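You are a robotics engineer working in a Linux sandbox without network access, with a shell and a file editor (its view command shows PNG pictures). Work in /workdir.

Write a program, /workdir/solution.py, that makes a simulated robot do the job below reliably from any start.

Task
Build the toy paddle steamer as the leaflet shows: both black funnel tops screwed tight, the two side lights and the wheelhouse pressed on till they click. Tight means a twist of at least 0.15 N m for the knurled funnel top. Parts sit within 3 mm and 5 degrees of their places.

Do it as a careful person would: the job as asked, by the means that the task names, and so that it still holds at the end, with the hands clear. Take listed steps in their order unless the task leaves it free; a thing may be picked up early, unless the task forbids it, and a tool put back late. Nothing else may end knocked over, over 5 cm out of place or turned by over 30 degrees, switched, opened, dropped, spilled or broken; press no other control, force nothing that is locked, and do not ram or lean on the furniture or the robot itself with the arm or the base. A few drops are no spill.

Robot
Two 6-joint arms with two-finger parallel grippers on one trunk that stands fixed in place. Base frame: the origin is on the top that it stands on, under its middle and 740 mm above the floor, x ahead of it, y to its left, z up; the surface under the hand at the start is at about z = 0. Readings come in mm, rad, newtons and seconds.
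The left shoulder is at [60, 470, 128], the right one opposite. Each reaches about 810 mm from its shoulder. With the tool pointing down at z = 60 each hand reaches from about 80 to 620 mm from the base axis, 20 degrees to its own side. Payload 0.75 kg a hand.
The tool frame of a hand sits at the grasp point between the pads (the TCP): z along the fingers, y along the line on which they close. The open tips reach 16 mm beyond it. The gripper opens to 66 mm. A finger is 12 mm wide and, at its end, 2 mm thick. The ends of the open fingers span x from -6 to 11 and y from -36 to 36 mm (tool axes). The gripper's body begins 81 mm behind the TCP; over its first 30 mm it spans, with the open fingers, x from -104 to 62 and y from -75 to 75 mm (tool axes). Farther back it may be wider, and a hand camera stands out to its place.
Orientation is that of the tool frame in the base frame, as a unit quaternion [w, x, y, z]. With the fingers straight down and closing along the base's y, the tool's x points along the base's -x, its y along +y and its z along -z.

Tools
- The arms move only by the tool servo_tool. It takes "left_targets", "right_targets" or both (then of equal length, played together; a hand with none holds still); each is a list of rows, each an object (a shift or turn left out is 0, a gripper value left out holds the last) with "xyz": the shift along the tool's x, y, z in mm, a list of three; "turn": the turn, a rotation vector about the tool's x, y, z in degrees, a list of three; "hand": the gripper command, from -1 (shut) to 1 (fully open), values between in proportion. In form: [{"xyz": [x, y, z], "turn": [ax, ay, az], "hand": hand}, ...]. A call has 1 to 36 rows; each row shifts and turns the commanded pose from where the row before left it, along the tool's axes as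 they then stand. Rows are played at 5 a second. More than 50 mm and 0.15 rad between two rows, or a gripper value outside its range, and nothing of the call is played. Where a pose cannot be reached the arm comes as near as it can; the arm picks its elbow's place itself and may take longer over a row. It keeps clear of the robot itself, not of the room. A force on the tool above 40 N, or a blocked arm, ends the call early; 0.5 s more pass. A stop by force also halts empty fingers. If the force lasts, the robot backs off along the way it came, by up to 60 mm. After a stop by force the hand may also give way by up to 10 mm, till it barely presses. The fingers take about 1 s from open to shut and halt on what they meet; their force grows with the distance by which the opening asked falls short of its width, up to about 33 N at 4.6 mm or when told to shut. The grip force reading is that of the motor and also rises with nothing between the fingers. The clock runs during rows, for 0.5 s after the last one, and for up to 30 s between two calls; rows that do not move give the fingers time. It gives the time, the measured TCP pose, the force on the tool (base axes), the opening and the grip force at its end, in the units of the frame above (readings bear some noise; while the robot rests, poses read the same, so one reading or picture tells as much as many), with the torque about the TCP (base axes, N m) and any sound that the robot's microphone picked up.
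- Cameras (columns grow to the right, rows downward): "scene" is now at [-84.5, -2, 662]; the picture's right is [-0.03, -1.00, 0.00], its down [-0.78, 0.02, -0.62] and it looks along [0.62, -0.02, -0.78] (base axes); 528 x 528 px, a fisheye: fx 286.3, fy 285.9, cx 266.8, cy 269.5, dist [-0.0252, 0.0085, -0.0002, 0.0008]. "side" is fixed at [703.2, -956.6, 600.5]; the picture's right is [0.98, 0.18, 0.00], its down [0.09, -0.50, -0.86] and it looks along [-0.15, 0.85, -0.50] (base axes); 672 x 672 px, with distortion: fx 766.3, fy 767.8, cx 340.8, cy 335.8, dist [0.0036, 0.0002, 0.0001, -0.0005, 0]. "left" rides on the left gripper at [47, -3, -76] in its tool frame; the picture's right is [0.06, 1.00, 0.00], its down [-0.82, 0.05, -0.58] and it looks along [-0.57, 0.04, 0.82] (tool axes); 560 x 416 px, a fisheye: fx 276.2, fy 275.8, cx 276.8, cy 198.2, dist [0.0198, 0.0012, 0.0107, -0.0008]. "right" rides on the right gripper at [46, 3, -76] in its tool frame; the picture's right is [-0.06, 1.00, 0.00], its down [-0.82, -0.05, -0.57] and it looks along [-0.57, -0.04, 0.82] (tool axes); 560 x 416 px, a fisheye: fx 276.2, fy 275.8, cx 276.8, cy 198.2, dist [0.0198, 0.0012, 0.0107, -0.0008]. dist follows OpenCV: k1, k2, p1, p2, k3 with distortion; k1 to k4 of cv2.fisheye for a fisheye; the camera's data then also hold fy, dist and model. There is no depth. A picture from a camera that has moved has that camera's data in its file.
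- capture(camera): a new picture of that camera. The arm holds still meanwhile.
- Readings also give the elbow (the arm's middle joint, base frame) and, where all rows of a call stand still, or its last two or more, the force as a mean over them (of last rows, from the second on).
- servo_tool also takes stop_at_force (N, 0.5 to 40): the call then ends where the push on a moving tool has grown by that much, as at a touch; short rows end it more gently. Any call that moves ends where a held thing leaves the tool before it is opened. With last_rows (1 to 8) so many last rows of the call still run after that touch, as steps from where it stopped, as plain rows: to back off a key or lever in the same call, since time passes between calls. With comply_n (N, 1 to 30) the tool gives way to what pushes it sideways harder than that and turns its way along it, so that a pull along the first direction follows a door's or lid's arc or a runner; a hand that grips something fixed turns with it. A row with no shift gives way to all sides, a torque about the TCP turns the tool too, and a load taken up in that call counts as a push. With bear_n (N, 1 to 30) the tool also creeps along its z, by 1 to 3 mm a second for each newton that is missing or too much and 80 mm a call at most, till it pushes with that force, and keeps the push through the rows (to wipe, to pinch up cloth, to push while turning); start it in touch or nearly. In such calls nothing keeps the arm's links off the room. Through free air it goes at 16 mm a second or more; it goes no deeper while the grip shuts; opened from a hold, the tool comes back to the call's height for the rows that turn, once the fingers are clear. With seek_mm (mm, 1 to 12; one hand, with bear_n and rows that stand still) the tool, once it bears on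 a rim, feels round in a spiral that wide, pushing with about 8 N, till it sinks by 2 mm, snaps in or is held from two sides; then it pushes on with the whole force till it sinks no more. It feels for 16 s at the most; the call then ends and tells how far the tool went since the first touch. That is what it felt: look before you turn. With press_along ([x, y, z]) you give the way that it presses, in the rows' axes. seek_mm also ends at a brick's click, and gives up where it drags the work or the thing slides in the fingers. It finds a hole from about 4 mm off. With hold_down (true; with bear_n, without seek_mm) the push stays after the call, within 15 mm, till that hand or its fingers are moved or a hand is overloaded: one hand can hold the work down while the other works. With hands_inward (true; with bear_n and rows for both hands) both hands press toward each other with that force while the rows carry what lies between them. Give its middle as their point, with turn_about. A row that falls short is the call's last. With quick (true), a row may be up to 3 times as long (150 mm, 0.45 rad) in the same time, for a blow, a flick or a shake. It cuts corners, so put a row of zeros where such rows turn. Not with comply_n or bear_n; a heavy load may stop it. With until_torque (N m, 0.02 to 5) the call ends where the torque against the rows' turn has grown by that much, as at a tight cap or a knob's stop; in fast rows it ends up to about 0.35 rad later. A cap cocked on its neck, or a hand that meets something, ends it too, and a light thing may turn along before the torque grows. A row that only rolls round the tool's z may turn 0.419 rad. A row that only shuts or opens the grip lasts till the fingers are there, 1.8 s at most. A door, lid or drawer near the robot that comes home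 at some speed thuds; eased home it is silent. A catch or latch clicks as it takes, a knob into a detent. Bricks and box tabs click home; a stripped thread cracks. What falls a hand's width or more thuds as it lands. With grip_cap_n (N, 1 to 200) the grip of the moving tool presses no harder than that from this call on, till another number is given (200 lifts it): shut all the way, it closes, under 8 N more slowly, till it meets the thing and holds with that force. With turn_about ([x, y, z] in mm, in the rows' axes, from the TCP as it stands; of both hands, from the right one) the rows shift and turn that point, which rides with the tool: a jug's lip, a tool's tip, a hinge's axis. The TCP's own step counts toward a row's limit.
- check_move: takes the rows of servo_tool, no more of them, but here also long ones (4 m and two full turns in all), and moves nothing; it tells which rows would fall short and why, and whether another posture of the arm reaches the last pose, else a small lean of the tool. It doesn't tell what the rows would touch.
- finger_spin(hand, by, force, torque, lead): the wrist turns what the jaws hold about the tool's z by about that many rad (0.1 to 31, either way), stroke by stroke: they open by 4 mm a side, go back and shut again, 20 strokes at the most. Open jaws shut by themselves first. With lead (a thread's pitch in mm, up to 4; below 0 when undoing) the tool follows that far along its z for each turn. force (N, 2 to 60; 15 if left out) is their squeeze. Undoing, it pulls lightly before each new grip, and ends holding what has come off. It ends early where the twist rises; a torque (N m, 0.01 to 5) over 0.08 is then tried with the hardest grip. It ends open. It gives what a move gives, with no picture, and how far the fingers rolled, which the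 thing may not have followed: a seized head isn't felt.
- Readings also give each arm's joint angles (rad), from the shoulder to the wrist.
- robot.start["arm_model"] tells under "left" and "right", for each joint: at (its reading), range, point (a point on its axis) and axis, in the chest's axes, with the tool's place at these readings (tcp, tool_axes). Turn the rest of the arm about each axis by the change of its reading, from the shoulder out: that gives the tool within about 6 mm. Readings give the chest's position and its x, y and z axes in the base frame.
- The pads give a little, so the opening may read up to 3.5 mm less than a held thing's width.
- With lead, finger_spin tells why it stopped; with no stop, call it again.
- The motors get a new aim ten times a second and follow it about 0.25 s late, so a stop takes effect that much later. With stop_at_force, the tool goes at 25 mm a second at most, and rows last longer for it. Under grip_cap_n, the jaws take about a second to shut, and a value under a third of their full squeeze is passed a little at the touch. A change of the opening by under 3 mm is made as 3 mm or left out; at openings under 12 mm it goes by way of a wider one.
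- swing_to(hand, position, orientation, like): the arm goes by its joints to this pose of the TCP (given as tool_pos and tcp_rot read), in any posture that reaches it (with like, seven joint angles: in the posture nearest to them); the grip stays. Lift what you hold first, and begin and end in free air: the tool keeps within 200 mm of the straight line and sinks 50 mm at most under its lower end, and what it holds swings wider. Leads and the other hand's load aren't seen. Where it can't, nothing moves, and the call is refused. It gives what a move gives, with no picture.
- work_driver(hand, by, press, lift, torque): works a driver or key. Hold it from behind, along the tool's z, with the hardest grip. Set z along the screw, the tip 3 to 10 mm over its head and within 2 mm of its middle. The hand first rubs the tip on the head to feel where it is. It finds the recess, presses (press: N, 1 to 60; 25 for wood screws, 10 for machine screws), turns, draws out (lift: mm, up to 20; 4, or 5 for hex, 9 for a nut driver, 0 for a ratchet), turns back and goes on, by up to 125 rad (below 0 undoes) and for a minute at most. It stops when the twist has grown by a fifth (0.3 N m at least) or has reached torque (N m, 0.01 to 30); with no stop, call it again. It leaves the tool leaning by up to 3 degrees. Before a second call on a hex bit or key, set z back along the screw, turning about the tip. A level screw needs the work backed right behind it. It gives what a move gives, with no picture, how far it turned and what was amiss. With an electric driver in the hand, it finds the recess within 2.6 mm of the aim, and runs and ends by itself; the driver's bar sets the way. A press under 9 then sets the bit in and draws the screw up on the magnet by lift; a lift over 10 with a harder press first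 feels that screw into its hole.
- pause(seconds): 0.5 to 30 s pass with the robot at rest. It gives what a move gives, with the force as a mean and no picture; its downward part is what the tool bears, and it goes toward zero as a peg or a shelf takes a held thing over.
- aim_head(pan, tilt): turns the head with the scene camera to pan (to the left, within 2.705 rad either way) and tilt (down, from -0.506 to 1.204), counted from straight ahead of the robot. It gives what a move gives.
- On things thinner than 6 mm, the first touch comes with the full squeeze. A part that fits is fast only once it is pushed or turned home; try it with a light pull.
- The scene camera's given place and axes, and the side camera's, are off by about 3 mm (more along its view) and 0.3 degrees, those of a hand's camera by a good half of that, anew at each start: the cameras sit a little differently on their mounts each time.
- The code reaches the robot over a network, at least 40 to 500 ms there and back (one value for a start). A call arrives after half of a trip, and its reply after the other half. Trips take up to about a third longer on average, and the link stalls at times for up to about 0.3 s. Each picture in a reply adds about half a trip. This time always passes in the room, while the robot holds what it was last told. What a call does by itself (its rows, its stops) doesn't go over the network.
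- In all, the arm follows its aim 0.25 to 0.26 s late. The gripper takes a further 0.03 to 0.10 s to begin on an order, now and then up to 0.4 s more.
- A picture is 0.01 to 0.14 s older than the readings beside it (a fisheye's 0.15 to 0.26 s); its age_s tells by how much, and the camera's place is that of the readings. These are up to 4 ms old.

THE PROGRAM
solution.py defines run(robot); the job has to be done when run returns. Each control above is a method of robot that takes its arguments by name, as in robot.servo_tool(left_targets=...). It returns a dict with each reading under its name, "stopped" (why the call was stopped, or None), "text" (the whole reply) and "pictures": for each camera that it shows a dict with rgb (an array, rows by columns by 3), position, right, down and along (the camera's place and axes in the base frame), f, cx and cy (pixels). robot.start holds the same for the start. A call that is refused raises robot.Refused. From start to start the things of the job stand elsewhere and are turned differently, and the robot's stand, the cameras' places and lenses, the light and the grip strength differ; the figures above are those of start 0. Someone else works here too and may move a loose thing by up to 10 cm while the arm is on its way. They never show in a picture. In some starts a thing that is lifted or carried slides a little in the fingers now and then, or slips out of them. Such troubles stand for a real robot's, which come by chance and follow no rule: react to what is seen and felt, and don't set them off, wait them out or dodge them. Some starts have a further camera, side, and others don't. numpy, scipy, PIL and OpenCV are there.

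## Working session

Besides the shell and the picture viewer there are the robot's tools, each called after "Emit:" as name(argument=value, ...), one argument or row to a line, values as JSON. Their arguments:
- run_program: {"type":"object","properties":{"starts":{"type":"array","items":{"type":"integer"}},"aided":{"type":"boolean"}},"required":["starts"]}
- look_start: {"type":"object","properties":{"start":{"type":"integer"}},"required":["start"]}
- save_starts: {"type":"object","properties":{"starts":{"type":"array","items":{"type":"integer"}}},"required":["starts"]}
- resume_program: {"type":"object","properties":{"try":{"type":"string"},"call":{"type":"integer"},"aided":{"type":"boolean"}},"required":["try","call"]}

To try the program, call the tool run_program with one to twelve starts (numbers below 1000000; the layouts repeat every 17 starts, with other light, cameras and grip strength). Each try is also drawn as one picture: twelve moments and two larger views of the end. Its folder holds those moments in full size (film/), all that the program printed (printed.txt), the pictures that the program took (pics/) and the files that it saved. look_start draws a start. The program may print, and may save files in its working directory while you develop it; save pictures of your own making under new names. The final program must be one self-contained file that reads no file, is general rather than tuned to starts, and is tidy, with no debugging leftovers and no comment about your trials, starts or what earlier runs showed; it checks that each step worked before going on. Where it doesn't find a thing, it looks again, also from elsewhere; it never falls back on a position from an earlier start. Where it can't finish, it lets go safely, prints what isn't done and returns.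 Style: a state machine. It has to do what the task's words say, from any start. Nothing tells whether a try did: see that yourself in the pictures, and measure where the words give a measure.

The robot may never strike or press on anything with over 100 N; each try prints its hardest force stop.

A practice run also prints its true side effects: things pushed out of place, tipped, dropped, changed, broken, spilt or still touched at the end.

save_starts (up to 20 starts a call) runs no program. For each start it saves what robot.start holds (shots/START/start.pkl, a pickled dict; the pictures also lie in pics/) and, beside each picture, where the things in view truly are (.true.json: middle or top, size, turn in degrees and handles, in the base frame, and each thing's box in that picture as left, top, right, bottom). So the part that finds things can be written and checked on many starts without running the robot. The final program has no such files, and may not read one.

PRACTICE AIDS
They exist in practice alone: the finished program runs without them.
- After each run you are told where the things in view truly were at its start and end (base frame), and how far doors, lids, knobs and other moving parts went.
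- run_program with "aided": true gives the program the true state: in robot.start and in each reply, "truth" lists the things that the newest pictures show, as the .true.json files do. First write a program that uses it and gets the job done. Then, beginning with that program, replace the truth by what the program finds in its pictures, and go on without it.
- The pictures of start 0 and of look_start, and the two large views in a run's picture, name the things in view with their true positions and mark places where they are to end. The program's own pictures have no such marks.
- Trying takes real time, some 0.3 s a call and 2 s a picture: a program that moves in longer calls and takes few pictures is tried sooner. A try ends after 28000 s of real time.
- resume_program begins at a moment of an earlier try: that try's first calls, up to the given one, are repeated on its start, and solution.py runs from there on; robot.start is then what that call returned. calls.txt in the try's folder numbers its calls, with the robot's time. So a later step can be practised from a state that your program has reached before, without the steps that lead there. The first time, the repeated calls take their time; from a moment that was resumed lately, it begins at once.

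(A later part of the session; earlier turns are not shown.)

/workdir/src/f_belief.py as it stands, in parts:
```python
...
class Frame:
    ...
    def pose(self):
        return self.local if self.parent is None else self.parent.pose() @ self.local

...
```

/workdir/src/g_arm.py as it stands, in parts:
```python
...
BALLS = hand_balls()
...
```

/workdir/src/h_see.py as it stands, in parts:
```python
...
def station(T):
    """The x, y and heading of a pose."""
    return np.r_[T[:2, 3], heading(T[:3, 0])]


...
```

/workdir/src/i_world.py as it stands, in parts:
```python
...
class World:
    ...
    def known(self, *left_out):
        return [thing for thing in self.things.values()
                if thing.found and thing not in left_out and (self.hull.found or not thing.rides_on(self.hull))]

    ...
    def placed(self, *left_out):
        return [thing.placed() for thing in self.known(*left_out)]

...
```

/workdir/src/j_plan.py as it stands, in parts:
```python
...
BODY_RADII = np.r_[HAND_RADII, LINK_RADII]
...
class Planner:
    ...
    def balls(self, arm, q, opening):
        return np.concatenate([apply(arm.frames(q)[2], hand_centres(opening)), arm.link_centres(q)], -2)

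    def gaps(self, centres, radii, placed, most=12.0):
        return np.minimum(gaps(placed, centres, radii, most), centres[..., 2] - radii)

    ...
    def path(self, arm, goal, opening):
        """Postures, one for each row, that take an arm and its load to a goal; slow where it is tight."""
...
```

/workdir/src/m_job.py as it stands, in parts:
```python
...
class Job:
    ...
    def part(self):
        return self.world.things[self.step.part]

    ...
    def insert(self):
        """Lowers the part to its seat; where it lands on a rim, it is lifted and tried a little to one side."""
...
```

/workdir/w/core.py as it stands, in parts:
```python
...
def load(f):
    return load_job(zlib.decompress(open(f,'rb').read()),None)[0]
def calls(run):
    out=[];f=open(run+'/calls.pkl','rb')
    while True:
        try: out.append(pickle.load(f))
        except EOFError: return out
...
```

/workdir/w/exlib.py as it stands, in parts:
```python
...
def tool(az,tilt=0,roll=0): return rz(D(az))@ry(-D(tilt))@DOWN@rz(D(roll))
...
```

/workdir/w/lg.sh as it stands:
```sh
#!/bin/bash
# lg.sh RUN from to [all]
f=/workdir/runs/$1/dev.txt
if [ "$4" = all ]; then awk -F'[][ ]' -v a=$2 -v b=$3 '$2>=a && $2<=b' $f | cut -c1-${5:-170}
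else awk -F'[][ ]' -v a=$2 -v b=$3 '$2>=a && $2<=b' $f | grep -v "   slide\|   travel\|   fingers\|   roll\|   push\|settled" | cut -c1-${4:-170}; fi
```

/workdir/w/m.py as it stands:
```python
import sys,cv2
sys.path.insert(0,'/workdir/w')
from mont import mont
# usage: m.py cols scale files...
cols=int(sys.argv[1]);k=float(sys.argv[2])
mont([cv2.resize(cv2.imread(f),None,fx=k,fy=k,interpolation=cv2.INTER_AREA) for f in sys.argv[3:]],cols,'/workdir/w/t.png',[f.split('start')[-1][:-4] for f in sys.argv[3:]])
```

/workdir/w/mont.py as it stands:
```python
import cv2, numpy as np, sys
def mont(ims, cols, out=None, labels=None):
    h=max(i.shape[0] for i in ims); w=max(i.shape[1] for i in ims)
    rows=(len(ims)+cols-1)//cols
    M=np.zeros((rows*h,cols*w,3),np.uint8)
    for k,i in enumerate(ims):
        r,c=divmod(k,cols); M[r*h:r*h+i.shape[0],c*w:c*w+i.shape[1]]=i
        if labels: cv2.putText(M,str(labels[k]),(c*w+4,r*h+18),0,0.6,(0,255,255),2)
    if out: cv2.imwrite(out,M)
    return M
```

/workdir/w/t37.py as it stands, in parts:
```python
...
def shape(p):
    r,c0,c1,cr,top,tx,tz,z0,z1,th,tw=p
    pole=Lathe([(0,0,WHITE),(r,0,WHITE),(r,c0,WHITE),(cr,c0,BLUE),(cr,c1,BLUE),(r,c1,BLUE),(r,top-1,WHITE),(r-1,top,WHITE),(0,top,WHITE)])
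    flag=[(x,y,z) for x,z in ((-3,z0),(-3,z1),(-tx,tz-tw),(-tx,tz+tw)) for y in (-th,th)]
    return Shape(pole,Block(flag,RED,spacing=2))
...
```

```bash
cd /workdir/w; ./lg.sh 027_start64 398 470 all 200
```

```text
[398 683]     slide r by [-5.5 -5.8 44.3] off [-1.2  2.   1.3] ang 6 F [ 0.  -1.4 -6.5]
[398 683] VERIFY roof try 1.0 h 0.0 [ 489.3 -100.1   43.9]
[400 684]   look v067 right roof:0.61 hull:0.73 deck:0.59 redligh:0.62 greenli:0.84 captain:0.63 sailor:0.78 smalltr:0.64 bigtray:0.65
[400 684]   seated True [ 0.5 -0.2  1.1] 0.8
[400 684] CHOOSE aft funnel try 0.0 h -79.5 [ 489.3 -100.    43.9]
[400 684]   course 16.0 (15, [array([ 489., -100.,   44.]), array([441.,   8., 116.])]) cost 36.0 now 62.3 2.0s
[400 684]   course 60.0 (51, [array([ 489., -100.,   44.]), array([297., 344.,  26.])]) cost 15.3 now 62.3 2.2s
[400 684]   towing hull left cost 6.2 lean 50 griptilt 50 w 9.1 at [506. -78. 140.] stop None (51, [array([ 489., -100.,   44.]), array([297., 344.,  26.])])
[400 684] TOW aft funnel try 1.0 h -79.5 [ 489.3 -100.    43.9]
[401 695]     travel r 13 at [ 367. -465.  242.] q [  1 -19 173  -1 158   1] off [5.6 2.3 4. ] bias [-5 -9  6  4 -2 -2]
[402 699]     travel l 15 at [483. -51. 168.] q [-92  61 110  16  57 -24] off [ 0.3  1.5 -1.1] bias [ 1 -3  0  4  0 -1]
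[404 700]   look v068 left hull:0.78 deck:0.70 roof:0.90 paddlew:0.68 bigtray:0.85
[405 702]     slide l by [ 14.3 -16.5 -17.1] off [ 1.  -0.  -0.6] ang 7 F [-9.8 13.6 -1.1]
[405 702]     settled 1.5 in 0 off [ 1.  -0.  -0.6] ang 7
[406 703]     slide l by [  8.6  -9.9 -11. ] off [ 0.7 -0.4 -0. ] ang 7 F [-11.7  14.5  -2.5]
[406 703]     settled 0.9 in 0 off [ 0.7 -0.4 -0. ] ang 7
[407 704]     fingers 0.0 -> 7.0
[408 708]     slide l by [-0. -0. 60.] off [ -0.2   0.5 -16. ] ang 35 F [-16.   20.4 -11.1]
[409 709]     slide l by [ 0.4 -0.  16. ] off [ -0.9   0.8 -21.8] ang 41 F [ 22.5 -31.7  -3. ]
[410 711]    !! servo_tool stopped in row 3 (left hand): the force on the tool passed its limit at 40 N (the readings are from after the stop); the commanded pose is now the measured one []
[411 712]     fix_aim
[412 715]     slide l by [ -0.   -0.  -41.5] off [-0.9  1.   2.5] ang 6 F [ 14.8 -16.8  -0.5] touch
[412 715] SETBACK stopped in row 3 (left hand): the force on the tool passed its limit at 40 N (the readings are from after the stop); the commanded pose is now the measured one
[412 715] RECOVER aft funnel try 0.0 h -79.6 [489.5 -95.3  44. ]
[413 716]     fingers 16.5 -> 16.8
[414 718]     slide l by [-23.5  24.6  29.5] off [ 0.   1.9 19.6] ang 32 F [ 12.  -14.3   2.3]
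[414 718] CHOOSE aft funnel try 0.0 h -79.6 [489.5 -95.3  44. ]
[414 718]   course 16.0 (16, [array([489., -95.,  44.]), array([453.,  13., 122.])]) cost 36.4 now 60.7 2.0s
[414 718]   course 60.0 (50, [array([489., -95.,  44.]), array([297., 337.,  32.])]) cost 14.9 now 60.7 2.2s
[414 718]   towing hull left cost 7.9 lean 50 griptilt 50 w 9.1 at [507. -73. 140.] stop None (50, [array([489., -95.,  44.]), array([297., 337.,  32.])])
[414 718] TOW aft funnel try 1.0 h -79.6 [489.5 -95.3  44. ]
[415 726]     travel l 1 at [483. -49. 180.] q [-92  58 112  16  55 -24] off [-0.1 -0.8 11.7] bias [ 0 -8  0  2 -7 -2]
[417 728]   look v069 left hull:0.81 roof:0.92 deck:0.67 paddlew:0.80 bigtray:0.82
[418 730]     slide l by [ 15.1 -16.  -29.6] off [1.3 0.6 5.8] ang 15 F [-9.2 12.6 -1.2]
[419 731]     slide l by [-1.3 -0.6 -5.8] off [ 0.4 -0.7  3.7] ang 8 F [-8.3 11.4 -0.9]
[419 731]     settled 1.5 in 1 off [ 0.4 -0.7  3.7] ang 8
[420 732]     slide l by [  9.2  -9.2 -15.3] off [-0.7 -0.1  1.3] ang 4 F [-11.9  14.5  -1.6]
[420 732]     settled 0.9 in 0 off [-0.7 -0.1  1.3] ang 4
[421 733]     fingers 0.0 -> 7.0
[422 737]     slide l by [-0. -0. 60.] off [ -1.2   2.4 -20.5] ang 34 F [-12.8  15.5 -10.4]
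[423 738]     slide l by [ 1.  -0.3 20.6] off [ -0.2   1.2 -15.4] ang 31 F [  6.   -8.1 -10.4]
[424 740]     slide l by [ 0.2 -1.2 15.4] off [ 0.1 -1.1 -7.6] ang 15 F [  9.3 -14.   -9.2]
[424 740]     settled 2 in 2 off [ 0.1 -1.1 -7.6] ang 15
[425 741]    !! servo_tool stopped in row 4 (left hand): the force on the tool passed its limit at 40 N (the readings are from after the stop); the commanded pose is now the measured one []
[426 742]     fix_aim
[427 745]     slide l by [ -0.   -0.  -33.8] off [ 0.6 -0.1  5.6] ang 5 F [ 1.8 -1.5 -1.2] touch
[427 745] SETBACK stopped in row 4 (left hand): the force on the tool passed its limit at 40 N (the readings are from after the stop); the commanded pose is now the measured one
[427 745] RECOVER aft funnel try 0.0 h -79.6 [484.3 -87.1  43.9]
[428 746]     fingers 16.5 -> 16.8
[429 748]     slide l by [-23.7  24.   29.8] off [ 1.2 -2.1 21.3] ang 40 F [ 10.7 -14.    1.9]
[429 748] CHOOSE aft funnel try 0.0 h -79.6 [484.3 -87.1  43.9]
[429 748]   course 16.0 (15, [array([484., -87.,  44.]), array([460.,  -3., 122.])]) cost 36.7 now 57.6 1.8s
[429 748]   course 60.0 (48, [array([484., -87.,  44.]), array([280., 333.,  26.])]) cost 15.2 now 57.6 1.9s
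[429 748]   towing hull left cost 6.5 lean 40 griptilt 40 w 9.1 at [502. -66. 105.] stop None (48, [array([484., -87.,  44.]), array([280., 333.,  26.])])
[429 748] TOW aft funnel try 1.0 h -79.6 [484.3 -87.1  43.9]
[430 755]     travel l 3 at [481. -48. 154.] q [-91  68  96  10  77 -18] off [-0.6 -3.7 14.6] bias [ 1 -7 -4  1 -5 -1]
[432 756]   look v070 left hull:0.75 deck:0.68 roof:0.90 cabin:0.47! paddlew:0.73 bigtray:0.84
[433 759]     slide l by [ 16.  -11.8 -35. ] off [ 0.7 -0.4  6.7] ang 13 F [-13.2  13.8  -2.5]
[434 760]     slide l by [-0.7  0.4 -6.7] off [ 1.6 -0.9  2.6] ang 8 F [-12.5  15.3  -2.5]
[435 760]     settled 1.5 in 2 off [0.7 0.6 0.9] ang 5
[436 762]     slide l by [  7.4  -8.8 -14.7] off [ 0.4 -0.7  0.7] ang 1 F [-13.4  15.5  -1.9]
[436 762]     settled 0.9 in 0 off [ 0.4 -0.7  0.7] ang 1
[437 763]     fingers 0.0 -> 8.2
[438 767]     slide l by [-0. -0. 60.] off [ -0.6   1.5 -16.9] ang 31 F [-2.4  0.7 -4.9]
[439 768]    !! servo_tool stopped in row 3 (left hand): the force on the tool passed its limit at 40 N (the readings are from after the stop); the commanded pose is now the measured one []
[440 769]     fix_aim
[441 771]     slide l by [ -0.   -0.  -21.8] off [ 0.1 -0.2  4.7] ang 3 F [ 17.1 -20.6   0.2] touch
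[441 771] SETBACK stopped in row 3 (left hand): the force on the tool passed its limit at 40 N (the readings are from after the stop); the commanded pose is now the measured one
[441 771] RECOVER aft funnel try 0.0 h -79.6 [479.5 -79.2  44.1]
[442 772]     fingers 17.7 -> 18.3
[443 774]     slide l by [-18.7  19.4  36.1] off [ 1.  -0.3 10.1] ang 21 F [ 13.5 -16.3   2.1]
[443 774] CHOOSE aft funnel try 0.0 h -79.6 [479.5 -79.2  44.1]
[443 774]   course 16.0 (15, [array([479., -79.,  44.]), array([443.,   5., 116.])]) cost 36.2 now 54.7 1.5s
[443 774]   course 60.0 (49, [array([479., -79.,  44.]), array([299., 353.,  26.])]) cost 15.1 now 54.7 1.5s
[443 774]   towing hull left cost 4.6 lean 40 griptilt 40 w 9.1 at [498. -58. 105.] stop None (49, [array([479., -79.,  44.]), array([299., 353.,  26.])])
[443 774] TOW aft funnel try 1.0 h -79.6 [479.5 -79.2  44.1]
[444 781]     travel l 2 at [480. -37. 142.] q [-91  66 103  10  75 -19] off [ 2.5 -0.6  2.7] bias [-1 -8  3 -1 -5 -1]
[446 782]   look v071 left hull:0.64 deck:0.55 roof:0.89 cabin:0.58 paddlew:0.69 bigtray:0.79
[447 784]     slide l by [ 12.  -15.6 -24.5] off [-0.4 -1.2  3.6] ang 5 F [-12.2  13.4  -1.3]
[447 784]     settled 1.5 in 0 off [-0.4 -1.2  3.6] ang 5
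[448 785]     slide l by [  8.4  -7.2 -17.3] off [-0.7 -0.6  1.4] ang 4 F [-12.9  13.8  -1.3]
[448 785]     settled 0.9 in 0 off [-0.7 -0.6  1.4] ang 4
[449 786]     fingers 0.0 -> 8.2
[450 790]     slide l by [-0. -0. 60.] off [ -0.7   1.9 -14.6] ang 27 F [-17.1  19.  -10.2]
[451 791]    !! servo_tool stopped in row 2 (left hand): the force on the tool passed its limit at 40 N (the readings are from after the stop); the commanded pose is now the measured one []
[452 792]     fix_aim
[453 795]     slide l by [ -0.   -0.  -32.2] off [-0.6  0.2  3.9] ang 5 F [ 2.9 -3.2 -1.6] touch
[453 795] SETBACK stopped in row 2 (left hand): the force on the tool passed its limit at 40 N (the readings are from after the stop); the commanded pose is now the measured one
[453 795] RECOVER aft funnel try 0.0 h -79.6 [475.2 -72.2  44.1]
[454 796]     fingers 17.7 -> 18.3
[455 798]     slide l by [-19.   19.5  35.8] off [ 0.4 -0.6  7.7] ang 16 F [ 13.8 -15.9   1.3]
[455 798] CHOOSE aft funnel try 0.0 h -79.6 [475.2 -72.2  44.1]
[455 798] INSPECT aft funnel try 1.0 h -79.6 [475.2 -72.2  44.1]
[456 800]     travel l 7 at [457. 163. 163.] q [-66  51 106   0 156  -4] off [ 2.6 -1.3  0.5] bias [ 0 -5 -3 -1  0  1]
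[458 801]   look v072 left hull:0.78 deck:0.62 roof:0.74 mast:0.73 wheelho:0.83 forefun:0.71 afttop:0.90 foretop:0.94 aftfunn:0.75 sailor:0.85 captain:0.77 smalltr:0.60 bigtray:0.80
[458 801]   plan aft funnel left cost 3.8 lean 40 griptilt 40 w 23.6 at [459. 169.  40.] stop None 0.2s
[458 801] TAKE aft funnel try 1.0 h -79.6 [475.4 -74.5  43.5]
[459 806]     travel l 16 at [483. 186.  77.] q [-38  84  90 -59 175 207] off [ 0.8 -0.1  3.1] bias [ 0 -3 -2 -3  1  2]
[461 807]   look v073 left hull:0.88 deck:0.57 forefun:0.76 aftfunn:0.77 afttop:0.73 smalltr:0.50
[462 809]     slide l by [-13.7 -10.7 -24.2] off [ 0.6  0.5 -0.5] ang 6 F [16.6 -6.  -2.2]
[462 809]     settled 1.5 in 0 off [ 0.6  0.5 -0.5] ang 6
[463 810]     slide l by [ -9.8  -7.6 -13.2] off [1.  0.5 0. ] ang 3 F [14.8 -5.9 -1.9]
[464 811]     settled 0.9 in 1 off [-0.1  0.3  0.8] ang 4
[465 813]     fingers 0.0 -> 22.6
[466 814]     slide l by [-0. -0. 25.] off [ 0.2 -0.6 -2.2] ang 5 F [ 0.7  0.3 -6.2]
[468 815]   look v074 left hull:0.73 aftfunn:0.74 deck:0.49 afttop:0.72 forefun:0.77 smalltr:0.54
[468 815] INSERT aft funnel try 1.0 h -56.3 [475.1 -73.7  43.5]
[469 821]     travel l 22 at [451. -86. 186.] q [-94  79  63  -9 102  12] off [0.4 2.6 0.7] bias [-1 -2 -4 -4  4  0]
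```

```bash
cd /workdir/w; ./lg.sh 027_start42 180 290 all 170 | grep -v "look v\|settled\|fingers" | head -110
```

```text
[180 333]   plan red light left cost 18.4 lean 17 griptilt 80 w 16.0 at [666. 319.  24.] stop (array([470., 500.,   0.]), array([0., 0., 1.])) 9.0s
[180 333] TAKE red light try 1.0 h -21.7 [374.1  19.1  95.4]
[181 346]     travel l 12 at [654. 314.  68.] q [-30  93  64  14 140 122] off [0.  1.2 0.5] bias [ 2  1 -3 -3  0  5]
[184 349]     slide l by [  5.7   2.9 -26.9] off [-0.7 -0.5 -2.2] ang 3 F [ 0.8 -1.1  2.7]
[185 350]     slide l by [  5.5   2.8 -15. ] off [0.6 1.  0.2] ang 4 F [-16.6   3.4   0.3]
[189 359]     slide l by [-0. -0. 25.] off [-1.9  0.6 -6.4] ang 16 F [ 1.1 -1.1 -7.6]
[191 360] SET_DOWN red light try 1.0 h -3.8 [374.1  19.1  95.4]
[192 367]     travel l 29 at [486. 509.  53.] q [  6  43 158   5 127  76] off [ 4.6 -1.5  6.9] bias [ 1  0 -4  3  1  2]
[195 371]     slide l by [ -5.8   0.8 -26.2] off [ 6.7 -2.1 20.8] ang 37 F [ 0.3 -2.8 28.1]
[196 372]     slide l by [ -6.7   2.1 -20.8] off [ 7.2 -2.1 20.7] ang 40 F [-5.5 -4.  35.2]
[197 374]    !! servo_tool stopped in row 3 (left hand): the force on the tool passed its limit at 44 N (the readings are from after the stop); the commanded pose is now 
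[198 374]     fix_aim
[198 374] SETBACK stopped in row 3 (left hand): the force on the tool passed its limit at 44 N (the readings are from after the stop); the commanded pose is now the measu
[198 374] RECOVER red light try 1.0 h -0.5 [374.1  19.1  95.4]
[199 376]     slide l by [-0. -0. 25.] off [ -3.9   0.6 -20.2] ang 34 F [-1.1 -1.6 -4.4]
[202 380]     travel l 10 at [366. 477. 233.] q [  1 -17 175   0 158   1] off [ 3.1  4.3 -6.4] bias [ 3 11  7  1 -6 -1]
[205 383] SET_DOWN red light try 2.0 h 184.0 [373.9  19.4  95.4]
[206 386]     travel l 10 at [461. 506.  53.] q [  6  36 168   5 124  73] off [-0.7 -4.5  6.7] bias [  5  16   7   3 -10   1]
[209 390]    !! servo_tool stopped in row 4 (left hand): the force on the tool passed its limit at 40 N (the readings are from after the stop); the commanded pose is now 
[210 391]     fix_aim
[210 391] SETBACK stopped in row 4 (left hand): the force on the tool passed its limit at 40 N (the readings are from after the stop); the commanded pose is now the measu
[210 391] RECOVER red light try 2.0 h 0.8 [373.9  19.4  95.4]
[211 393]     slide l by [-0. -0. 25.] off [ -2.9  -0.1 -10.3] ang 16 F [-0.5 -0.8 -4.8]
[214 397]     travel l 8 at [365. 477. 238.] q [  1 -19 175   0 158   1] off [ 2.3  3.6 -0.8] bias [ 2  5  3  1 -3 -1]
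[217 399] SET_DOWN red light try 3.0 h 189.3 [373.9  19.7  95.5]
[218 402]     travel l 10 at [460. 508.  50.] q [  6  37 168   6 124  74] off [-1.  -1.7  3.8] bias [ 4  7  3  1 -6  1]
[221 405]     slide l by [ -0.3   1.4 -23.5] off [ 6.8 -2.1 22.1] ang 36 F [-7.2 -4.3 36.6]
[222 407]    !! servo_tool stopped in row 3 (left hand): the force on the tool passed its limit at 44 N (the readings are from after the stop); the commanded pose is now 
[223 407]     fix_aim
[223 407] SETBACK stopped in row 3 (left hand): the force on the tool passed its limit at 44 N (the readings are from after the stop); the commanded pose is now the measu
[223 407] RECOVER red light try 3.0 h 1.2 [373.9  19.7  95.5]
[224 409]     slide l by [-0. -0. 25.] off [ -3.5  -0.1 -17. ] ang 25 F [-1.  -1.4 -5. ]
[227 414]     travel l 9 at [367. 476. 235.] q [  1 -18 175   1 158   1] off [ 4.9  2.9 -4.4] bias [ 4  6  7  2 -5 -3]
[230 416] SET_DOWN red light try 4.0 h 185.4 [373.9  19.9  95.5]
[231 419]     travel l 10 at [461. 507.  49.] q [  6  37 168   5 124  73] off [ 0.  -2.9  3.5] bias [ 6  9  7  3 -7  0]
[234 422]     slide l by [ -1.4   2.6 -23.5] off [ 6.5 -2.7 22.6] ang 35 F [-6.6 -4.4 38.7]
[235 424]    !! servo_tool stopped in row 3 (left hand): the force on the tool passed its limit at 43 N (the readings are from after the stop); the commanded pose is now 
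[236 424]     fix_aim
[236 424] SETBACK stopped in row 3 (left hand): the force on the tool passed its limit at 43 N (the readings are from after the stop); the commanded pose is now the measu
[236 424] RECOVER red light try 4.0 h 1.8 [373.9  19.9  95.5]
[237 426]     slide l by [-0. -0. 25.] off [ -4.1   1.7 -18.3] ang 33 F [ 0.7 -1.5 -4.9]
[240 430]     travel l 9 at [363. 477. 231.] q [  1 -19 177   0 156   1] off [ 1.6  3.5 -7.8] bias [ 5  8  6  1 -7 -2]
[243 433] SET_DOWN red light try 5.0 h 182.2 [373.8  20.   95.5]
[244 436]     travel l 10 at [461. 508.  50.] q [  6  37 169   6 123  74] off [-0.7 -2.5  4.5] bias [ 6 13  4  2 -7  0]
[247 439]    !! servo_tool stopped in row 4 (left hand): the force on the tool passed its limit at 40 N (the readings are from after the stop); the commanded pose is now 
[248 440]     fix_aim
[248 440] SETBACK stopped in row 4 (left hand): the force on the tool passed its limit at 40 N (the readings are from after the stop); the commanded pose is now the measu
[248 440] RECOVER red light try 5.0 h 3.1 [373.8  20.   95.5]
[249 442]     slide l by [-0. -0. 25.] off [-1.6  1.5 -8.8] ang 17 F [ 0.3 -0.3 -4.7]
[252 446]     travel l 8 at [364. 476. 237.] q [  0 -19 175   1 158   0] off [ 2.3  2.5 -2.2] bias [ 3  1  2  0 -1  0]
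[255 448] SET_DOWN red light try 6.0 h 187.5 [373.8  20.2  95.5]
[256 452]     travel l 10 at [462. 507.  51.] q [  6  37 168   5 124  73] off [ 0.3 -2.8  5.5] bias [ 5  5  3  1 -4  2]
[259 455]     slide l by [ -1.    2.4 -25.5] off [ 8.3 -2.3 24.5] ang 43 F [-0.8 -3.6 39.5]
[260 456]    !! servo_tool stopped in row 4 (left hand): the force on the tool passed its limit at 49 N (the readings are from after the stop); the commanded pose is now 
[261 457]     fix_aim
[261 457] SETBACK stopped in row 4 (left hand): the force on the tool passed its limit at 49 N (the readings are from after the stop); the commanded pose is now the measu
[261 457] RECOVER red light try 6.0 h 3.5 [373.8  20.2  95.5]
[262 459]     slide l by [-0. -0. 25.] off [ -4.    1.1 -17.7] ang 26 F [-0.4  0.1 -5.4]
[265 463]     travel l 8 at [365. 478. 234.] q [  1 -18 175   0 157   2] off [ 3.2  4.1 -5. ] bias [ 4  8  5 -2 -2 -2]
[268 465] SET_DOWN red light try 7.0 h 185.1 [373.8  20.2  95.5]
[269 469]     travel l 10 at [459. 507.  53.] q [  6  36 169   5 124  73] off [-2.4 -3.4  6.9] bias [ 5 14  3  0 -5  0]
[272 472]     slide l by [  1.5   3.1 -26.6] off [-1.   3.  -3.6] ang 7 F [-0.6 -1.   7.5]
[273 473]     slide l by [ 1.  -3.   3.6] off [-1.   2.5 -3.6] ang 11 F [ 1.6  2.2 -2.2]
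[274 473]     slide l by [ 1.  -2.5  3.6] off [-1.2 -0.5 -3.4] ang 7 F [-0.7  1.3 -4.9]
[275 474]     slide l by [ 1.2  0.5 -3.1] off [ 1.  -1.1  2.7] ang 3 F [ 1.  -0.4 10.2] touch
[277 478]     slide l by [ 5.1 -4.8 44.4] off [-1.4 -0.2 -2.7] ang 11 F [-0.2  1.1 -5.4]
[279 479] CHOOSE red light try 7.0 h -25.7 [373.8  20.2  95.5]
[279 479] INSPECT red light try 8.0 h -25.7 [373.8  20.2  95.5]
[280 484]     travel l 8 at [457. 512. 138.] q [ 13  19 163  -6 137  -1] off [-1.2 -0.7 -1.7] bias [-1 -1 -2  1 -1 -2]
[282 486]   plan red light left cost 14.2 lean 40 griptilt 50 w 16.0 at [465. 505.  16.] stop (array([450., 520.,   0.]), array([0., 0., 1.])) 9.3s
[282 486] TAKE red light try 8.0 h -25.7 [373.7  20.4  95.5]
[283 504]     travel l 25 at [488. 497.  52.] q [-11  73 121  38 178  61] off [-0.6 -0.9  1.3] bias [-1  3 -6  2  2  2]
[286 508]     slide l by [-18.4  -1.3 -21.4] off [ 0.9  0.8 -2. ] ang 9 F [12.8 -1.1 -2.7]
[287 509]     slide l by [ -9.1   7.3 -11.9] off [ 1.7 -1.5  0.2] ang 10 F [13.3 -2.9 -2.6]
[290 513]     slide l by [-0. -0. 25.] off [-2.2  1.2 -2.2] ang 11 F [-1.7 -0.2 -5.3]
```

```bash
cd /workdir/w; ./lg.sh 027_start42 170 275 all 200 | grep "look v" | head -8; cat > t41.py <<'E'
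from core import *
import sys
job=load('../runs/027_start42/s0198_recover.pkl');w=job.world;p=job.planner;p.restless=0
for t in w.things.values(): print(t.name,t.found,t.pose()[:3,3],station(t.pose())[2]*57.3)
arm=job.arm;print(arm.tool.pose(), job.part.pose())
c=p.balls(arm,arm.q,arm.width)
for t in w.known(job.part):
    g=gaps([t.placed()],c,BODY_RADII,200.);k=g.argmin()
    if g[k]<60: print(t.name,g[k],c[k],BALLS[k] if k<len(BALLS) else k)
print('floor',(c[:,2]-BODY_RADII).min())
E
python t41.py; ls ../runs/027_start42/film
```

```text
[177 326]   look v034 left hull:0.69 deck:0.50 paddlew:0.21! boiler:0.70 greenli:0.74 bigtray:0.70 smalltr:0.29!
[180 333]   look v035 left liferin:0.87 redligh:0.79 captain:0.71 smalltr:0.70
[183 347]   look v036 left liferin:0.88 captain:0.60 redligh:0.65 afttop:0.70 smalltr:0.73
[191 360]   look v037 left liferin:0.86 redligh:0.44 captain:0.65 smalltr:0.60
[194 368]   look v038 left redligh:0.26! sailor:0.00! liferin:0.00! smalltr:0.01! -['life ring', 'sailor']
[201 377]   look v039 left redligh:0.17! smalltr:0.00!
[208 388]   look v040 left redligh:0.18! wheelho:0.03! captain:0.00! smalltr:0.02! -['captain', 'wheelhouse']
[213 394]   look v041 left redligh:0.19! smalltr:0.01!
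hull True [374.14  19.05   0.39] 95.36421672351771
big tray True [ 543.99 -308.75   -0.01] -5.6626236746792955
small tray True [551.49 345.36   0.08] -0.34610842849759416
easel True [106.41  20.58   0.07] -5.57732751352429
first bin True [ 334.08 -583.85   -0.01] -1.3009556460124525
second bin True [339.37 653.94  -0.03] 2.2354470401531663
boiler True [374.21  19.23  20.22] -84.64920624808944
paddle wheel True [ 386.16 -108.63   29.17] 95.72141516667266
deck True [ 344.97 -299.47    8.01] 17.00753055711662
cabin True [ 630.24 -384.87    3.71] 84.41431725054215
roof True [ 536.57 -364.81   12.13] 84.42933891550445
green light True [408.7   79.49  33.42] -84.64904232717744
red light True [477.48 517.46  33.05] -128.39690108072372
aft funnel True [410.29 212.03  -0.39] 153.7221747776904
fore funnel True [446.67 316.33   3.91] -142.89868101501656
aft top True [511.53 330.06   3.83] 146.08742053026384
fore top True [546.38 263.55   3.75] 137.37438843528014
wheelhouse True [521.86 407.43   4.17] -141.5191075030985
sailor False [583.39 407.14   3.99] 127.78694848534083
captain True [597.87 330.53   4.6 ] -95.84691223632292
life ring False [620.07 383.56   4.18] -151.04556320983636
mast True [460.48 407.65   3.95] 91.88226437016597
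[[ -0.71   0.7   -0.08 488.35]
 [  0.69   0.72   0.11 507.39]
 [  0.13   0.03  -0.99  46.41]
 [  0.     0.     0.     1.  ]] [[ -0.14   0.69   0.71 477.48]
 [ -0.18   0.68  -0.71 517.46]
 [ -0.97  -0.23   0.03  33.05]
 [  0.     0.     0.     1.  ]]
small tray 39.56518177015148 [483.26 491.3   55.05] [ -6.27  -7.63 -10.     4.95  -1.  ]
second bin 17.04826168003386 [501.71 525.55  87.85] [  8.45  16.35 -40.    10.65   1.  ]
mast 19.92855039116535 [460.88 444.63 136.7 ] [-11.5 -61.5 -94.5  16.2   0. ]
floor 30.19965643033462
00_0s.png
01_72s.png
02_127s.png
03_202s.png
04_297s.png
05_433s.png
06_589s.png
07_852s.png
08_996s.png
09_1225s.png
10_1435s.png
11_1737s.png
```

```bash
cd /workdir/w; R=../runs/027_start42; python m.py 2 0.6 $R/v037.jpg $R/v038.jpg $R/v039.jpg $R/v040.jpg; ./lg.sh 027_start42 262 330 200 
```

```text
[264 460]   look v049 left redligh:0.22! smalltr:0.01!
[268 465] SET_DOWN red light try 7.0 h 185.1 [373.8  20.2  95.5]
[271 470]   look v050 left redligh:0.22! smalltr:0.01!
[279 479]   look v051 left redligh:0.33! smalltr:0.02! liferin:0.71 +['life ring']
[279 479] CHOOSE red light try 7.0 h -25.7 [373.8  20.2  95.5]
[279 479] INSPECT red light try 8.0 h -25.7 [373.8  20.2  95.5]
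[282 486]   look v052 left mast:0.07! forefun:0.00! afttop:0.64 redligh:0.35 foretop:0.00! smalltr:0.00! wheelho:0.59 +['wheelhouse'] -['fore top', 'mast']
[282 486]   plan red light left cost 14.2 lean 40 griptilt 50 w 16.0 at [465. 505.  16.] stop (array([450., 520.,   0.]), array([0., 0., 1.])) 9.3s
[282 486] TAKE red light try 8.0 h -25.7 [373.7  20.4  95.5]
[285 505]   look v053 left liferin:0.76 afttop:0.12! redligh:0.33 smalltr:0.02!
[292 514]   look v054 left redligh:0.32! liferin:0.66 smalltr:0.00!
[292 514] SET_DOWN red light try 8.0 h -0.9 [374.   20.4  95.5]
[296 529]   look v055 left redligh:0.45 smalltr:0.00!
[302 536]   look v056 left redligh:0.38 smalltr:0.00!
[302 536] CHOOSE red light try 8.0 h -33.6 [373.9  21.1  95.6]
[302 536] INSPECT red light try 9.0 h -33.6 [373.9  21.1  95.6]
[305 549]   look v057 left forefun:0.00! wheelho:0.55 afttop:0.53 redligh:0.37 smalltr:0.01!
[305 549]   plan red light left cost 3.6 lean 10 griptilt 10 w 16.0 at [454. 515.  24.] stop None 0.4s
[305 549] TAKE red light try 9.0 h -32.4 [373.5  21.5  95.6]
[308 557]   look v058 left liferin:0.79 redligh:0.35 smalltr:0.00!
[317 567]   look v059 left redligh:0.38 liferin:0.75 smalltr:0.00!
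[317 567] INSERT red light try 9.0 h -9.3 [373.5  21.4  95.6]
[322 586]   look v060 left hull:0.68 deck:0.48 redligh:0.57 greenli:0.76
[325 589]   look v061 left hull:0.72 deck:0.48 redligh:0.76 greenli:0.75
[327 592]   lower from 9.0 to 6.0 True h 6.7 xy [-0.8 -1.5]
[327 592] PRESS red light try 9.0 h 6.7 [373.5  21.4  95.6]
[330 595]    !! servo_tool None ['heard: snap']
```

View /workdir/w/t.png

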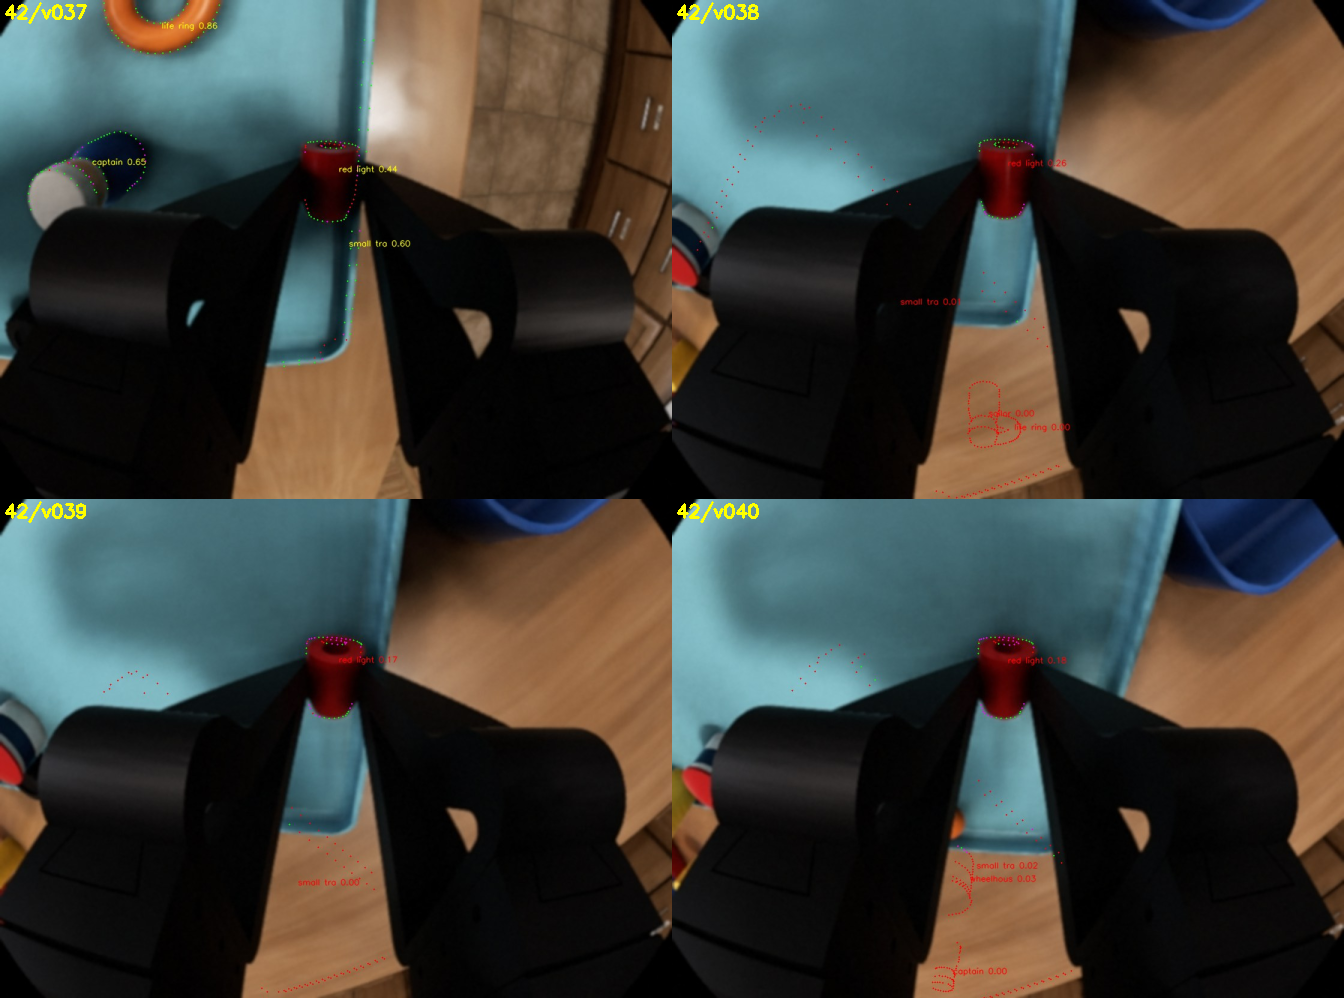

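```bash
cd /workdir/w; R=../runs/027_start42; python - <<'E'
import cv2,numpy as np
R='../runs/027_start42/film/'
ims=[cv2.imread(R+f) for f in ('04_297s.png','05_433s.png','06_589s.png','11_1737s.png')]
print(ims[0].shape)
h,w=ims[0].shape[:2]
ims=[cv2.resize(i[int(.35*h):int(.75*h),int(.05*w):int(.65*w)],None,fx=2,fy=2,interpolation=cv2.INTER_CUBIC) for i in ims]
cv2.imwrite('t.png',np.vstack([np.hstack(ims[:2]),np.hstack(ims[2:])]))
E
python - <<'E'
import sys; sys.path.insert(0,'/workdir/w')
from core import *
cs=calls('../runs/027_start42')
for c in cs:
    if 186<=c[0]<=196: print(c[0],c[1],c[3].get('t'),c[3].get('left_tool_pos'),c[3].get('left_ft_force'),c[3].get('heard'),c[3].get('left_width'))
E
```

```text
(400, 640, 3)
186 servo_tool 351.0 [664.5, 324.5, 21.3] [-14.1, 3.3, 1.4] None 26.1
187 servo_tool 352.2 [664.3, 323.7, 21.2] [-18.8, 4.8, -1.2] None 26.1
188 servo_tool 357.8 [664.2, 323.2, 21.4] [-9.8, 2.6, 0.9] None 18.3
189 servo_tool 359.3 [662.6, 323.6, 40.2] [1.1, -1.1, -7.6] None 18.0
190 pause 360.4 [662.6, 323.4, 40.9] [1.3, -0.7, -6.5] None 18.0
191 capture None None None None None
192 servo_tool 367.4 [482.8, 506.8, 52.6] [1.5, -0.1, 5.2] None 14.7
193 pause 368.5 [483.0, 507.1, 51.7] [0.7, 1.1, 3.8] None 14.7
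194 capture None None None None None
195 servo_tool 370.8 [484.2, 506.2, 46.2] [0.3, -2.8, 28.1] None 14.4
196 servo_tool 372.1 [484.7, 506.2, 46.0] [-5.5, -4.0, 35.2] None 14.4
```

View /workdir/w/t.png

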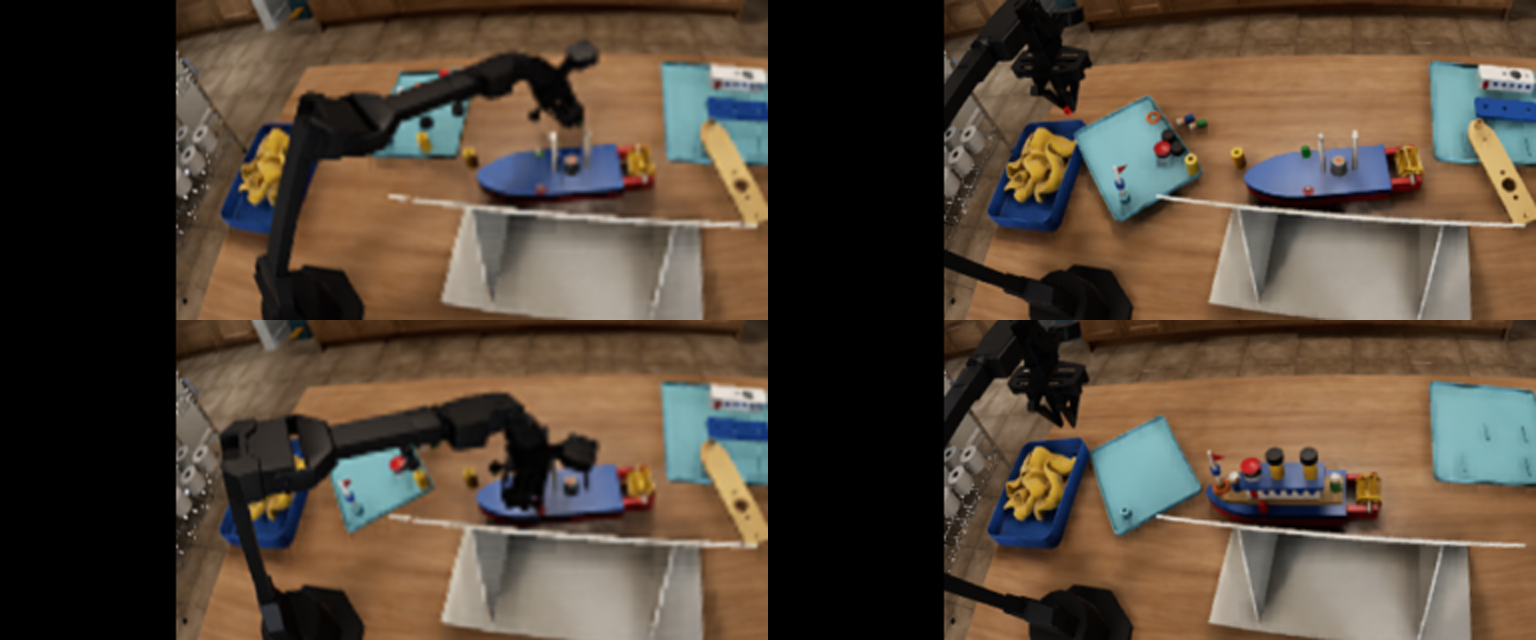

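```bash
cd /workdir/w; ./lg.sh 027_start40 236 290 all 170 | grep -v "settled" | head -70; echo; ./lg.sh 027_start58 508 550 all 170 | grep -v "settled"| head -60
```

```text
[236 428]     push 11 moved [ 0.1 -0.1 -1.2] F [-1.   2.  12.2]
[237 430]    !! servo_tool None ['heard: snap']
[237 430]     push 16 moved [-0.2  0.4 -4.3] F [ 1.5 -1.7 17.3]
[238 431]     push 1 moved [ 0.1 -0.2  0.2] F [ 4.3 -6.9  4.7]
[238 431] RELEASE red light try 2.0 h 1.3 [348.8 -28.7  83.5]
[239 432]     fingers 24.3 -> 24.8
[240 434]     slide l by [ 1.6 -2.3 44.9] off [-0.5  0.1 -2.6] ang 6 F [ 0.6 -0.9 -4.2]
[240 434] VERIFY red light try 2.0 h 0.0 [348.8 -28.7  83.5]
[242 435]   look v047 left hull:0.60 deck:0.52 boiler:0.82 cabin:0.79 roof:0.82 wheelho:0.55 redligh:0.80 afttop:0.92 bigtray:0.75 smalltr:0.33!
[242 435] CHOOSE deck try 0.0 h -20.8 [348.8 -30.   83.8]
[242 435] INSPECT deck try 1.0 h -20.8 [348.8 -30.   83.8]
[243 441]     travel l 15 at [352. 474. 237.] q [  0 -19 175   0 158  -1] off [ 2.  -0.5  1.3] bias [ 0 -6  2 -1  3  2]
[244 443]     travel r 5 at [ 437. -342.  239.] q [ 31  14 135   3 164  -2] off [-2.6 -1.2  2.7] bias [ -5   2  -2   3  -2 -10]
[246 444]   look v048 right deck:0.91 hull:0.56 roof:0.60 cabin:0.64 paddlew:0.80 boiler:0.63 bigtray:0.55
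[246 444]   plan deck right cost 2.9 lean 9 griptilt 10 w 58.4 at [ 443. -318.   32.] stop None 1.0s
[246 444] TAKE deck try 1.0 h -20.8 [349.  -30.1  83.8]
[247 450]     travel r 17 at [ 446. -312.   79.] q [ 44  35 161 -12 127 219] off [ 2.6 -0.3  2.9] bias [-3  3  0  3 -2 -7]
[249 451]   look v049 right deck:0.83 roof:0.64 cabin:0.63 bigtray:0.64
[250 453]     slide r by [ -3.   -3.2 -28.5] off [ 1.6  0.2 -0.4] ang 9 F [1.6 1.  2.8]
[252 456]     slide r by [  0.1  -2.3 -16.1] off [-0.1  0.6 -0.1] ang 6 F [2.1 1.3 3.1]
[253 458]     fingers 0.0 -> 57.6
[254 459]     slide r by [-0. -0. 25.] off [-1.2 -0.1 -4.7] ang 15 F [-0.9  0.4 -6.2]
[256 460]   look v050 right deck:0.68 roof:0.78 bigtray:0.61
[256 460] INSERT deck try 1.0 h -0.1 [348.9 -30.   83.8]
[257 464]    !! servo_tool stopped in row 10 (right hand): the held thing left the tool; the commanded pose is now the measured one []
[258 465]     fix_aim
[258 465] SETBACK stopped in row 10 (right hand): the held thing left the tool; the commanded pose is now the measured one
[258 465] RECOVER deck try 1.0 h 25.8 [348.9 -30.   83.8]
[259 466]     fingers 9.5 -> 10.0
[260 469]     slide r by [ 0.1  5.7 44.6] off [-0.3 -1.6 -0.5] ang 3 F [ 2.   0.  -4.3]
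[260 469] CHOOSE deck try 1.0 h 25.8 [348.9 -30.   83.8]
[261 471]     travel r 6 at [ 423. -271.  283.] q [ 55  18 116 -12 175 115] off [ 0.8 -2.2 -1. ] bias [ 1 -3 -1 -2  0 -3]
[263 472]   look v051 right roof:0.67 cabin:0.63 bigtray:0.56
[264 476]     travel r 9 at [ 399. -328.  365.] q [ 37   5 104   2 190  -2] off [-0.9  0.9 -0.3] bias [ 0 -3 -1 -1  0 -6]
[266 477]   look v052 right hull:0.67 roof:0.63 cabin:0.67 paddlew:0.66 boiler:0.64 aftfunn:0.63 forefun:0.73 bigtray:0.56 deck:0.84 +['deck']
[266 477] INSPECT deck try 2.0 h -20.8 [349.  -30.1  83.8]
[267 480]     travel r 5 at [ 355. -313.  217.] q [ 61 -33 201 -26 107  65] off [-0.7 -1.4  5.9] bias [ 2 -1  2 -4 -5  0]
[269 482]   look v053 right deck:0.83 roof:0.75 hull:0.67 cabin:0.77 paddlew:0.90 bigtray:0.61
[269 482]   plan deck right cost 2.7 lean 7 griptilt 10 w 58.4 at [ 447. -284.   31.] stop None 0.9s
[269 482] TAKE deck try 2.0 h -20.8 [349.  -30.   83.8]
[270 487]     travel r 13 at [ 445. -279.   75.] q [ 50  35 161 -10 120 195] off [-1.3  0.6 -0.1] bias [ 0  1  0 -2 -3  2]
[272 488]   look v054 right deck:0.84 roof:0.71 cabin:0.92 bigtray:0.77
[273 490]     slide r by [  1.7  -3.5 -26.8] off [ 1.1 -0.1  1.2] ang 5 F [1.7 0.9 3.8]
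[274 492]     slide r by [ -0.6  -1.9 -19.1] off [2.1 0.1 0.8] ang 4 F [2.  1.  3.2]
[277 495]     fingers 0.0 -> 57.6
[278 497]     slide r by [-0. -0. 25.] off [-0.5 -1.  -4.1] ang 9 F [ 0.   1.1 -6.7]
[280 498]   look v055 right deck:0.70 roof:0.64 bigtray:0.76
[280 498] INSERT deck try 2.0 h 0.3 [349.  -30.   83.8]
[281 506]     travel r 35 at [352. -15. 172.] q [ 96  58  91   9 151 -50] off [ 0.7 -0.9 -3.2] bias [ 3 -7  6 -2 -5  0]
[282 507]     slide r by [-0.9  0.8 -4.9] off [-0.9 -0.6 -0.8] ang 7 F [ 9.9 13.3  2. ]
[282 507]   peek [-19.9   2.1   0.   -0.   -0.  -51.3]
[283 510]     slide r by [-19.3   2.7   0.9] off [-2.5 -1.5  1.7] ang 6 F [-3.4 -6.9 -5.1]
[285 511]   FLIPPED wheelhouse
[285 511]   look v056 right hull:0.72 deck:0.66 paddlew:0.74 wheelho:0.70 foretop:0.96 smalltr:0.82 bigtray:0.85
[286 515]     slide r by [22.7 -0.  -3.4] off [1.8 2.  0.1] ang 6 F [ -8.9 -12.2  -5.8]
[288 516]   look v057 right deck:0.59 mast:0.60 wheelho:0.67 foretop:0.97 captain:0.60 smalltr:0.86
[289 518]     slide r by [-1.8 -2.2 -9.2] off [ 0.6  0.1 -1.1] ang 7 F [10.1 15.4  2.8]

[508 814]     roll 0.10 -> -0.07 q6 -2.60 w 38.8 base 0.12 [-3.3 -0.1 -2.5] [299.6 371.6 145.5]
[510 815]   look v090 left hull:0.68 afttop:0.64 paddlew:0.66 aftfunn:0.64 forefun:0.85 smalltr:0.70
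[513 818]     fingers 0.0 -> 27.6
[513 818] SCREW aft top try 1.0 h 4.7 [315.5 348.6 -60.9]
[514 819]     push 3 moved [-0.   0.  -0.1] F [-0.6  0.1  3.6]
[515 821]     roll 1.30 -> -0.04 q6 -1.31 w 27.4 base 0.10 [ 3.  -1.5  3.2] [302.4 373.1 145.1]
[516 822]     roll 1.30 -> 0.04 q6 -0.01 w 27.4 base 0.12 [ 0.4 -0.6  3.1] [302.3 373.3 144.6]
[517 824]     roll 1.30 -> -0.06 q6 1.29 w 27.4 base 0.10 [ 1.7 -1.5  1. ] [302.1 374.  144.6]
[518 825]     roll 1.30 -> -0.02 q6 2.59 w 27.4 base 0.08 [ 1.2 -0.8  1.3] [301.9 373.8 144.1]
[518 825] WIND_BACK aft top try 1.0 h 3.0 [315.5 348.6 -60.9]
[519 826]     push 0 moved [-0.1 -0.  -0. ] F [ 4.9 -0.7  0.3]
[520 827]     fingers 38.5 -> 38.6
[521 831]     roll -5.29 -> -0.17 q6 -2.69 w 38.4 base 0.08 [-0.3  0.9 -3.2] [300.9 373.8 144.2]
[522 832]     roll 0.10 -> 0.01 q6 -2.61 w 38.4 base 0.09 [ 2.1 -2.  -0.2] [301.8 373.7 144.1]
[524 833]   look v091 left hull:0.34 afttop:0.06! paddlew:0.63 smalltr:0.00!
[524 833] SETBACK the top is not between the fingers
[524 833] RECOVER aft top try 1.0 h 3.1 [346.1 335.7 -65.1]
[525 834]     fingers 47.9 -> 47.3
[526 836]     slide l by [ 0.2 -0.4 30. ] off [-1.   0.2 -1.3] ang 5 F [-0.3  0.  -4.7]
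[526 836] CHOOSE aft top try 1.0 h 3.1 [346.1 335.7 -65.1]
[526 836] INSPECT aft top try 2.0 h 3.1 [346.1 335.7 -65.1]
[527 843]     travel l 21 at [333. 361. 269.] q [-41 -20 165   5 169   1] off [-1.1 -0.3  0.7] bias [ 2  5 -3 -1  1  3]
[529 844]   FLIPPED fore top
[529 844]   look v092 left hull:0.64 deck:0.78 roof:0.59 paddlew:0.75 afttop:0.84 mast:0.59 forefun:0.75 wheelho:0.72 foretop:0.95 sailor:0.57 liferin:0.62 smalltr:0.57
[529 844]   plan aft top left cost 0.7 lean 0 griptilt 0 w 28.5 at [337. 353. 146.] stop None 0.2s
[529 844] TAKE aft top try 2.0 h 3.5 [348.1 328.1 -65.1]
[530 847]     travel l 3 at [339. 354. 179.] q [-42 -17 192   5 138  -3] off [2.  1.3 2.9] bias [ 1  6 -1 -1  0  3]
[532 848]   look v093 left hull:0.66 deck:0.45 roof:0.46 afttop:0.61 mast:0.66 forefun:0.81 aftfunn:0.89 paddlew:0.77 wheelho:0.65 sailor:0.70 greenli:0.65 liferin:0.49 c
[533 849]     slide l by [ -1.3  -1.3 -14.3] off [-0.7 -0.1  0.5] ang 4 F [1.1 0.3 2.7]
[534 851]     slide l by [  0.7   0.2 -18.5] off [ 0.5 -0.7  0.5] ang 3 F [0.9 0.6 3.3]
[535 852]     fingers 0.0 -> 27.9
[535 852] WIND_BACK aft top try 2.0 h 3.2 [348.4 328.  -65.1]
[536 853]     push 0 moved [-0.5  0.2 -0. ] F [-0.1  0.4  1.3]
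[537 854]     fingers 38.5 -> 39.0
[538 856]     roll -2.66 -> -0.11 q6 -2.69 w 39.0 base 0.09 [-3.   2.  -0.5] [337.1 351.9 146.5]
[539 857]     roll 0.10 -> -0.01 q6 -2.60 w 39.0 base 0.08 [-2.2  0.4  0.6] [337.1 351.6 146.6]
[541 858]   look v094 left hull:0.67 afttop:0.67 paddlew:0.64 aftfunn:0.60 forefun:0.86 smalltr:0.50
[542 859]     slide l by [-0.1 -0.3 -3.8] off [ 0.5 -2.1  0.2] ang 4 F [-0.5 -0.8  2.8]
[544 861]     fingers 0.0 -> 28.1
[544 861] SCREW aft top try 2.0 h 3.2 [349.7 328.1 -65.1]
[545 862]     push 3 moved [ 0.  -0.  -0.1] F [ 1.2 -0.9  6.3]
[546 864]     roll 1.30 -> 0.05 q6 -1.30 w 28.1 base 0.09 [ 0.2 -0.2  1.2] [338.2 353.9 140.8]
[547 865]     roll 1.30 -> 0.04 q6 0.00 w 28.1 base 0.09 [ 0.5 -0.7  2. ] [337.5 353.7 140.5]
[548 866]     roll 1.30 -> 0.00 q6 1.30 w 28.1 base 0.09 [-2.5 -0.8  4.2] [336.4 353.3 139.7]
[549 868]     roll 1.30 -> 0.07 q6 2.60 w 28.1 base 0.09 [ 0.3 -0.7  4.2] [335.9 354.5 139.1]
[549 868] WIND_BACK aft top try 2.0 h 1.5 [349.7 328.1 -65.1]
[550 869]     push 0 moved [-0.  0. -0.] F [-0.6 -1.2  1.6]
```

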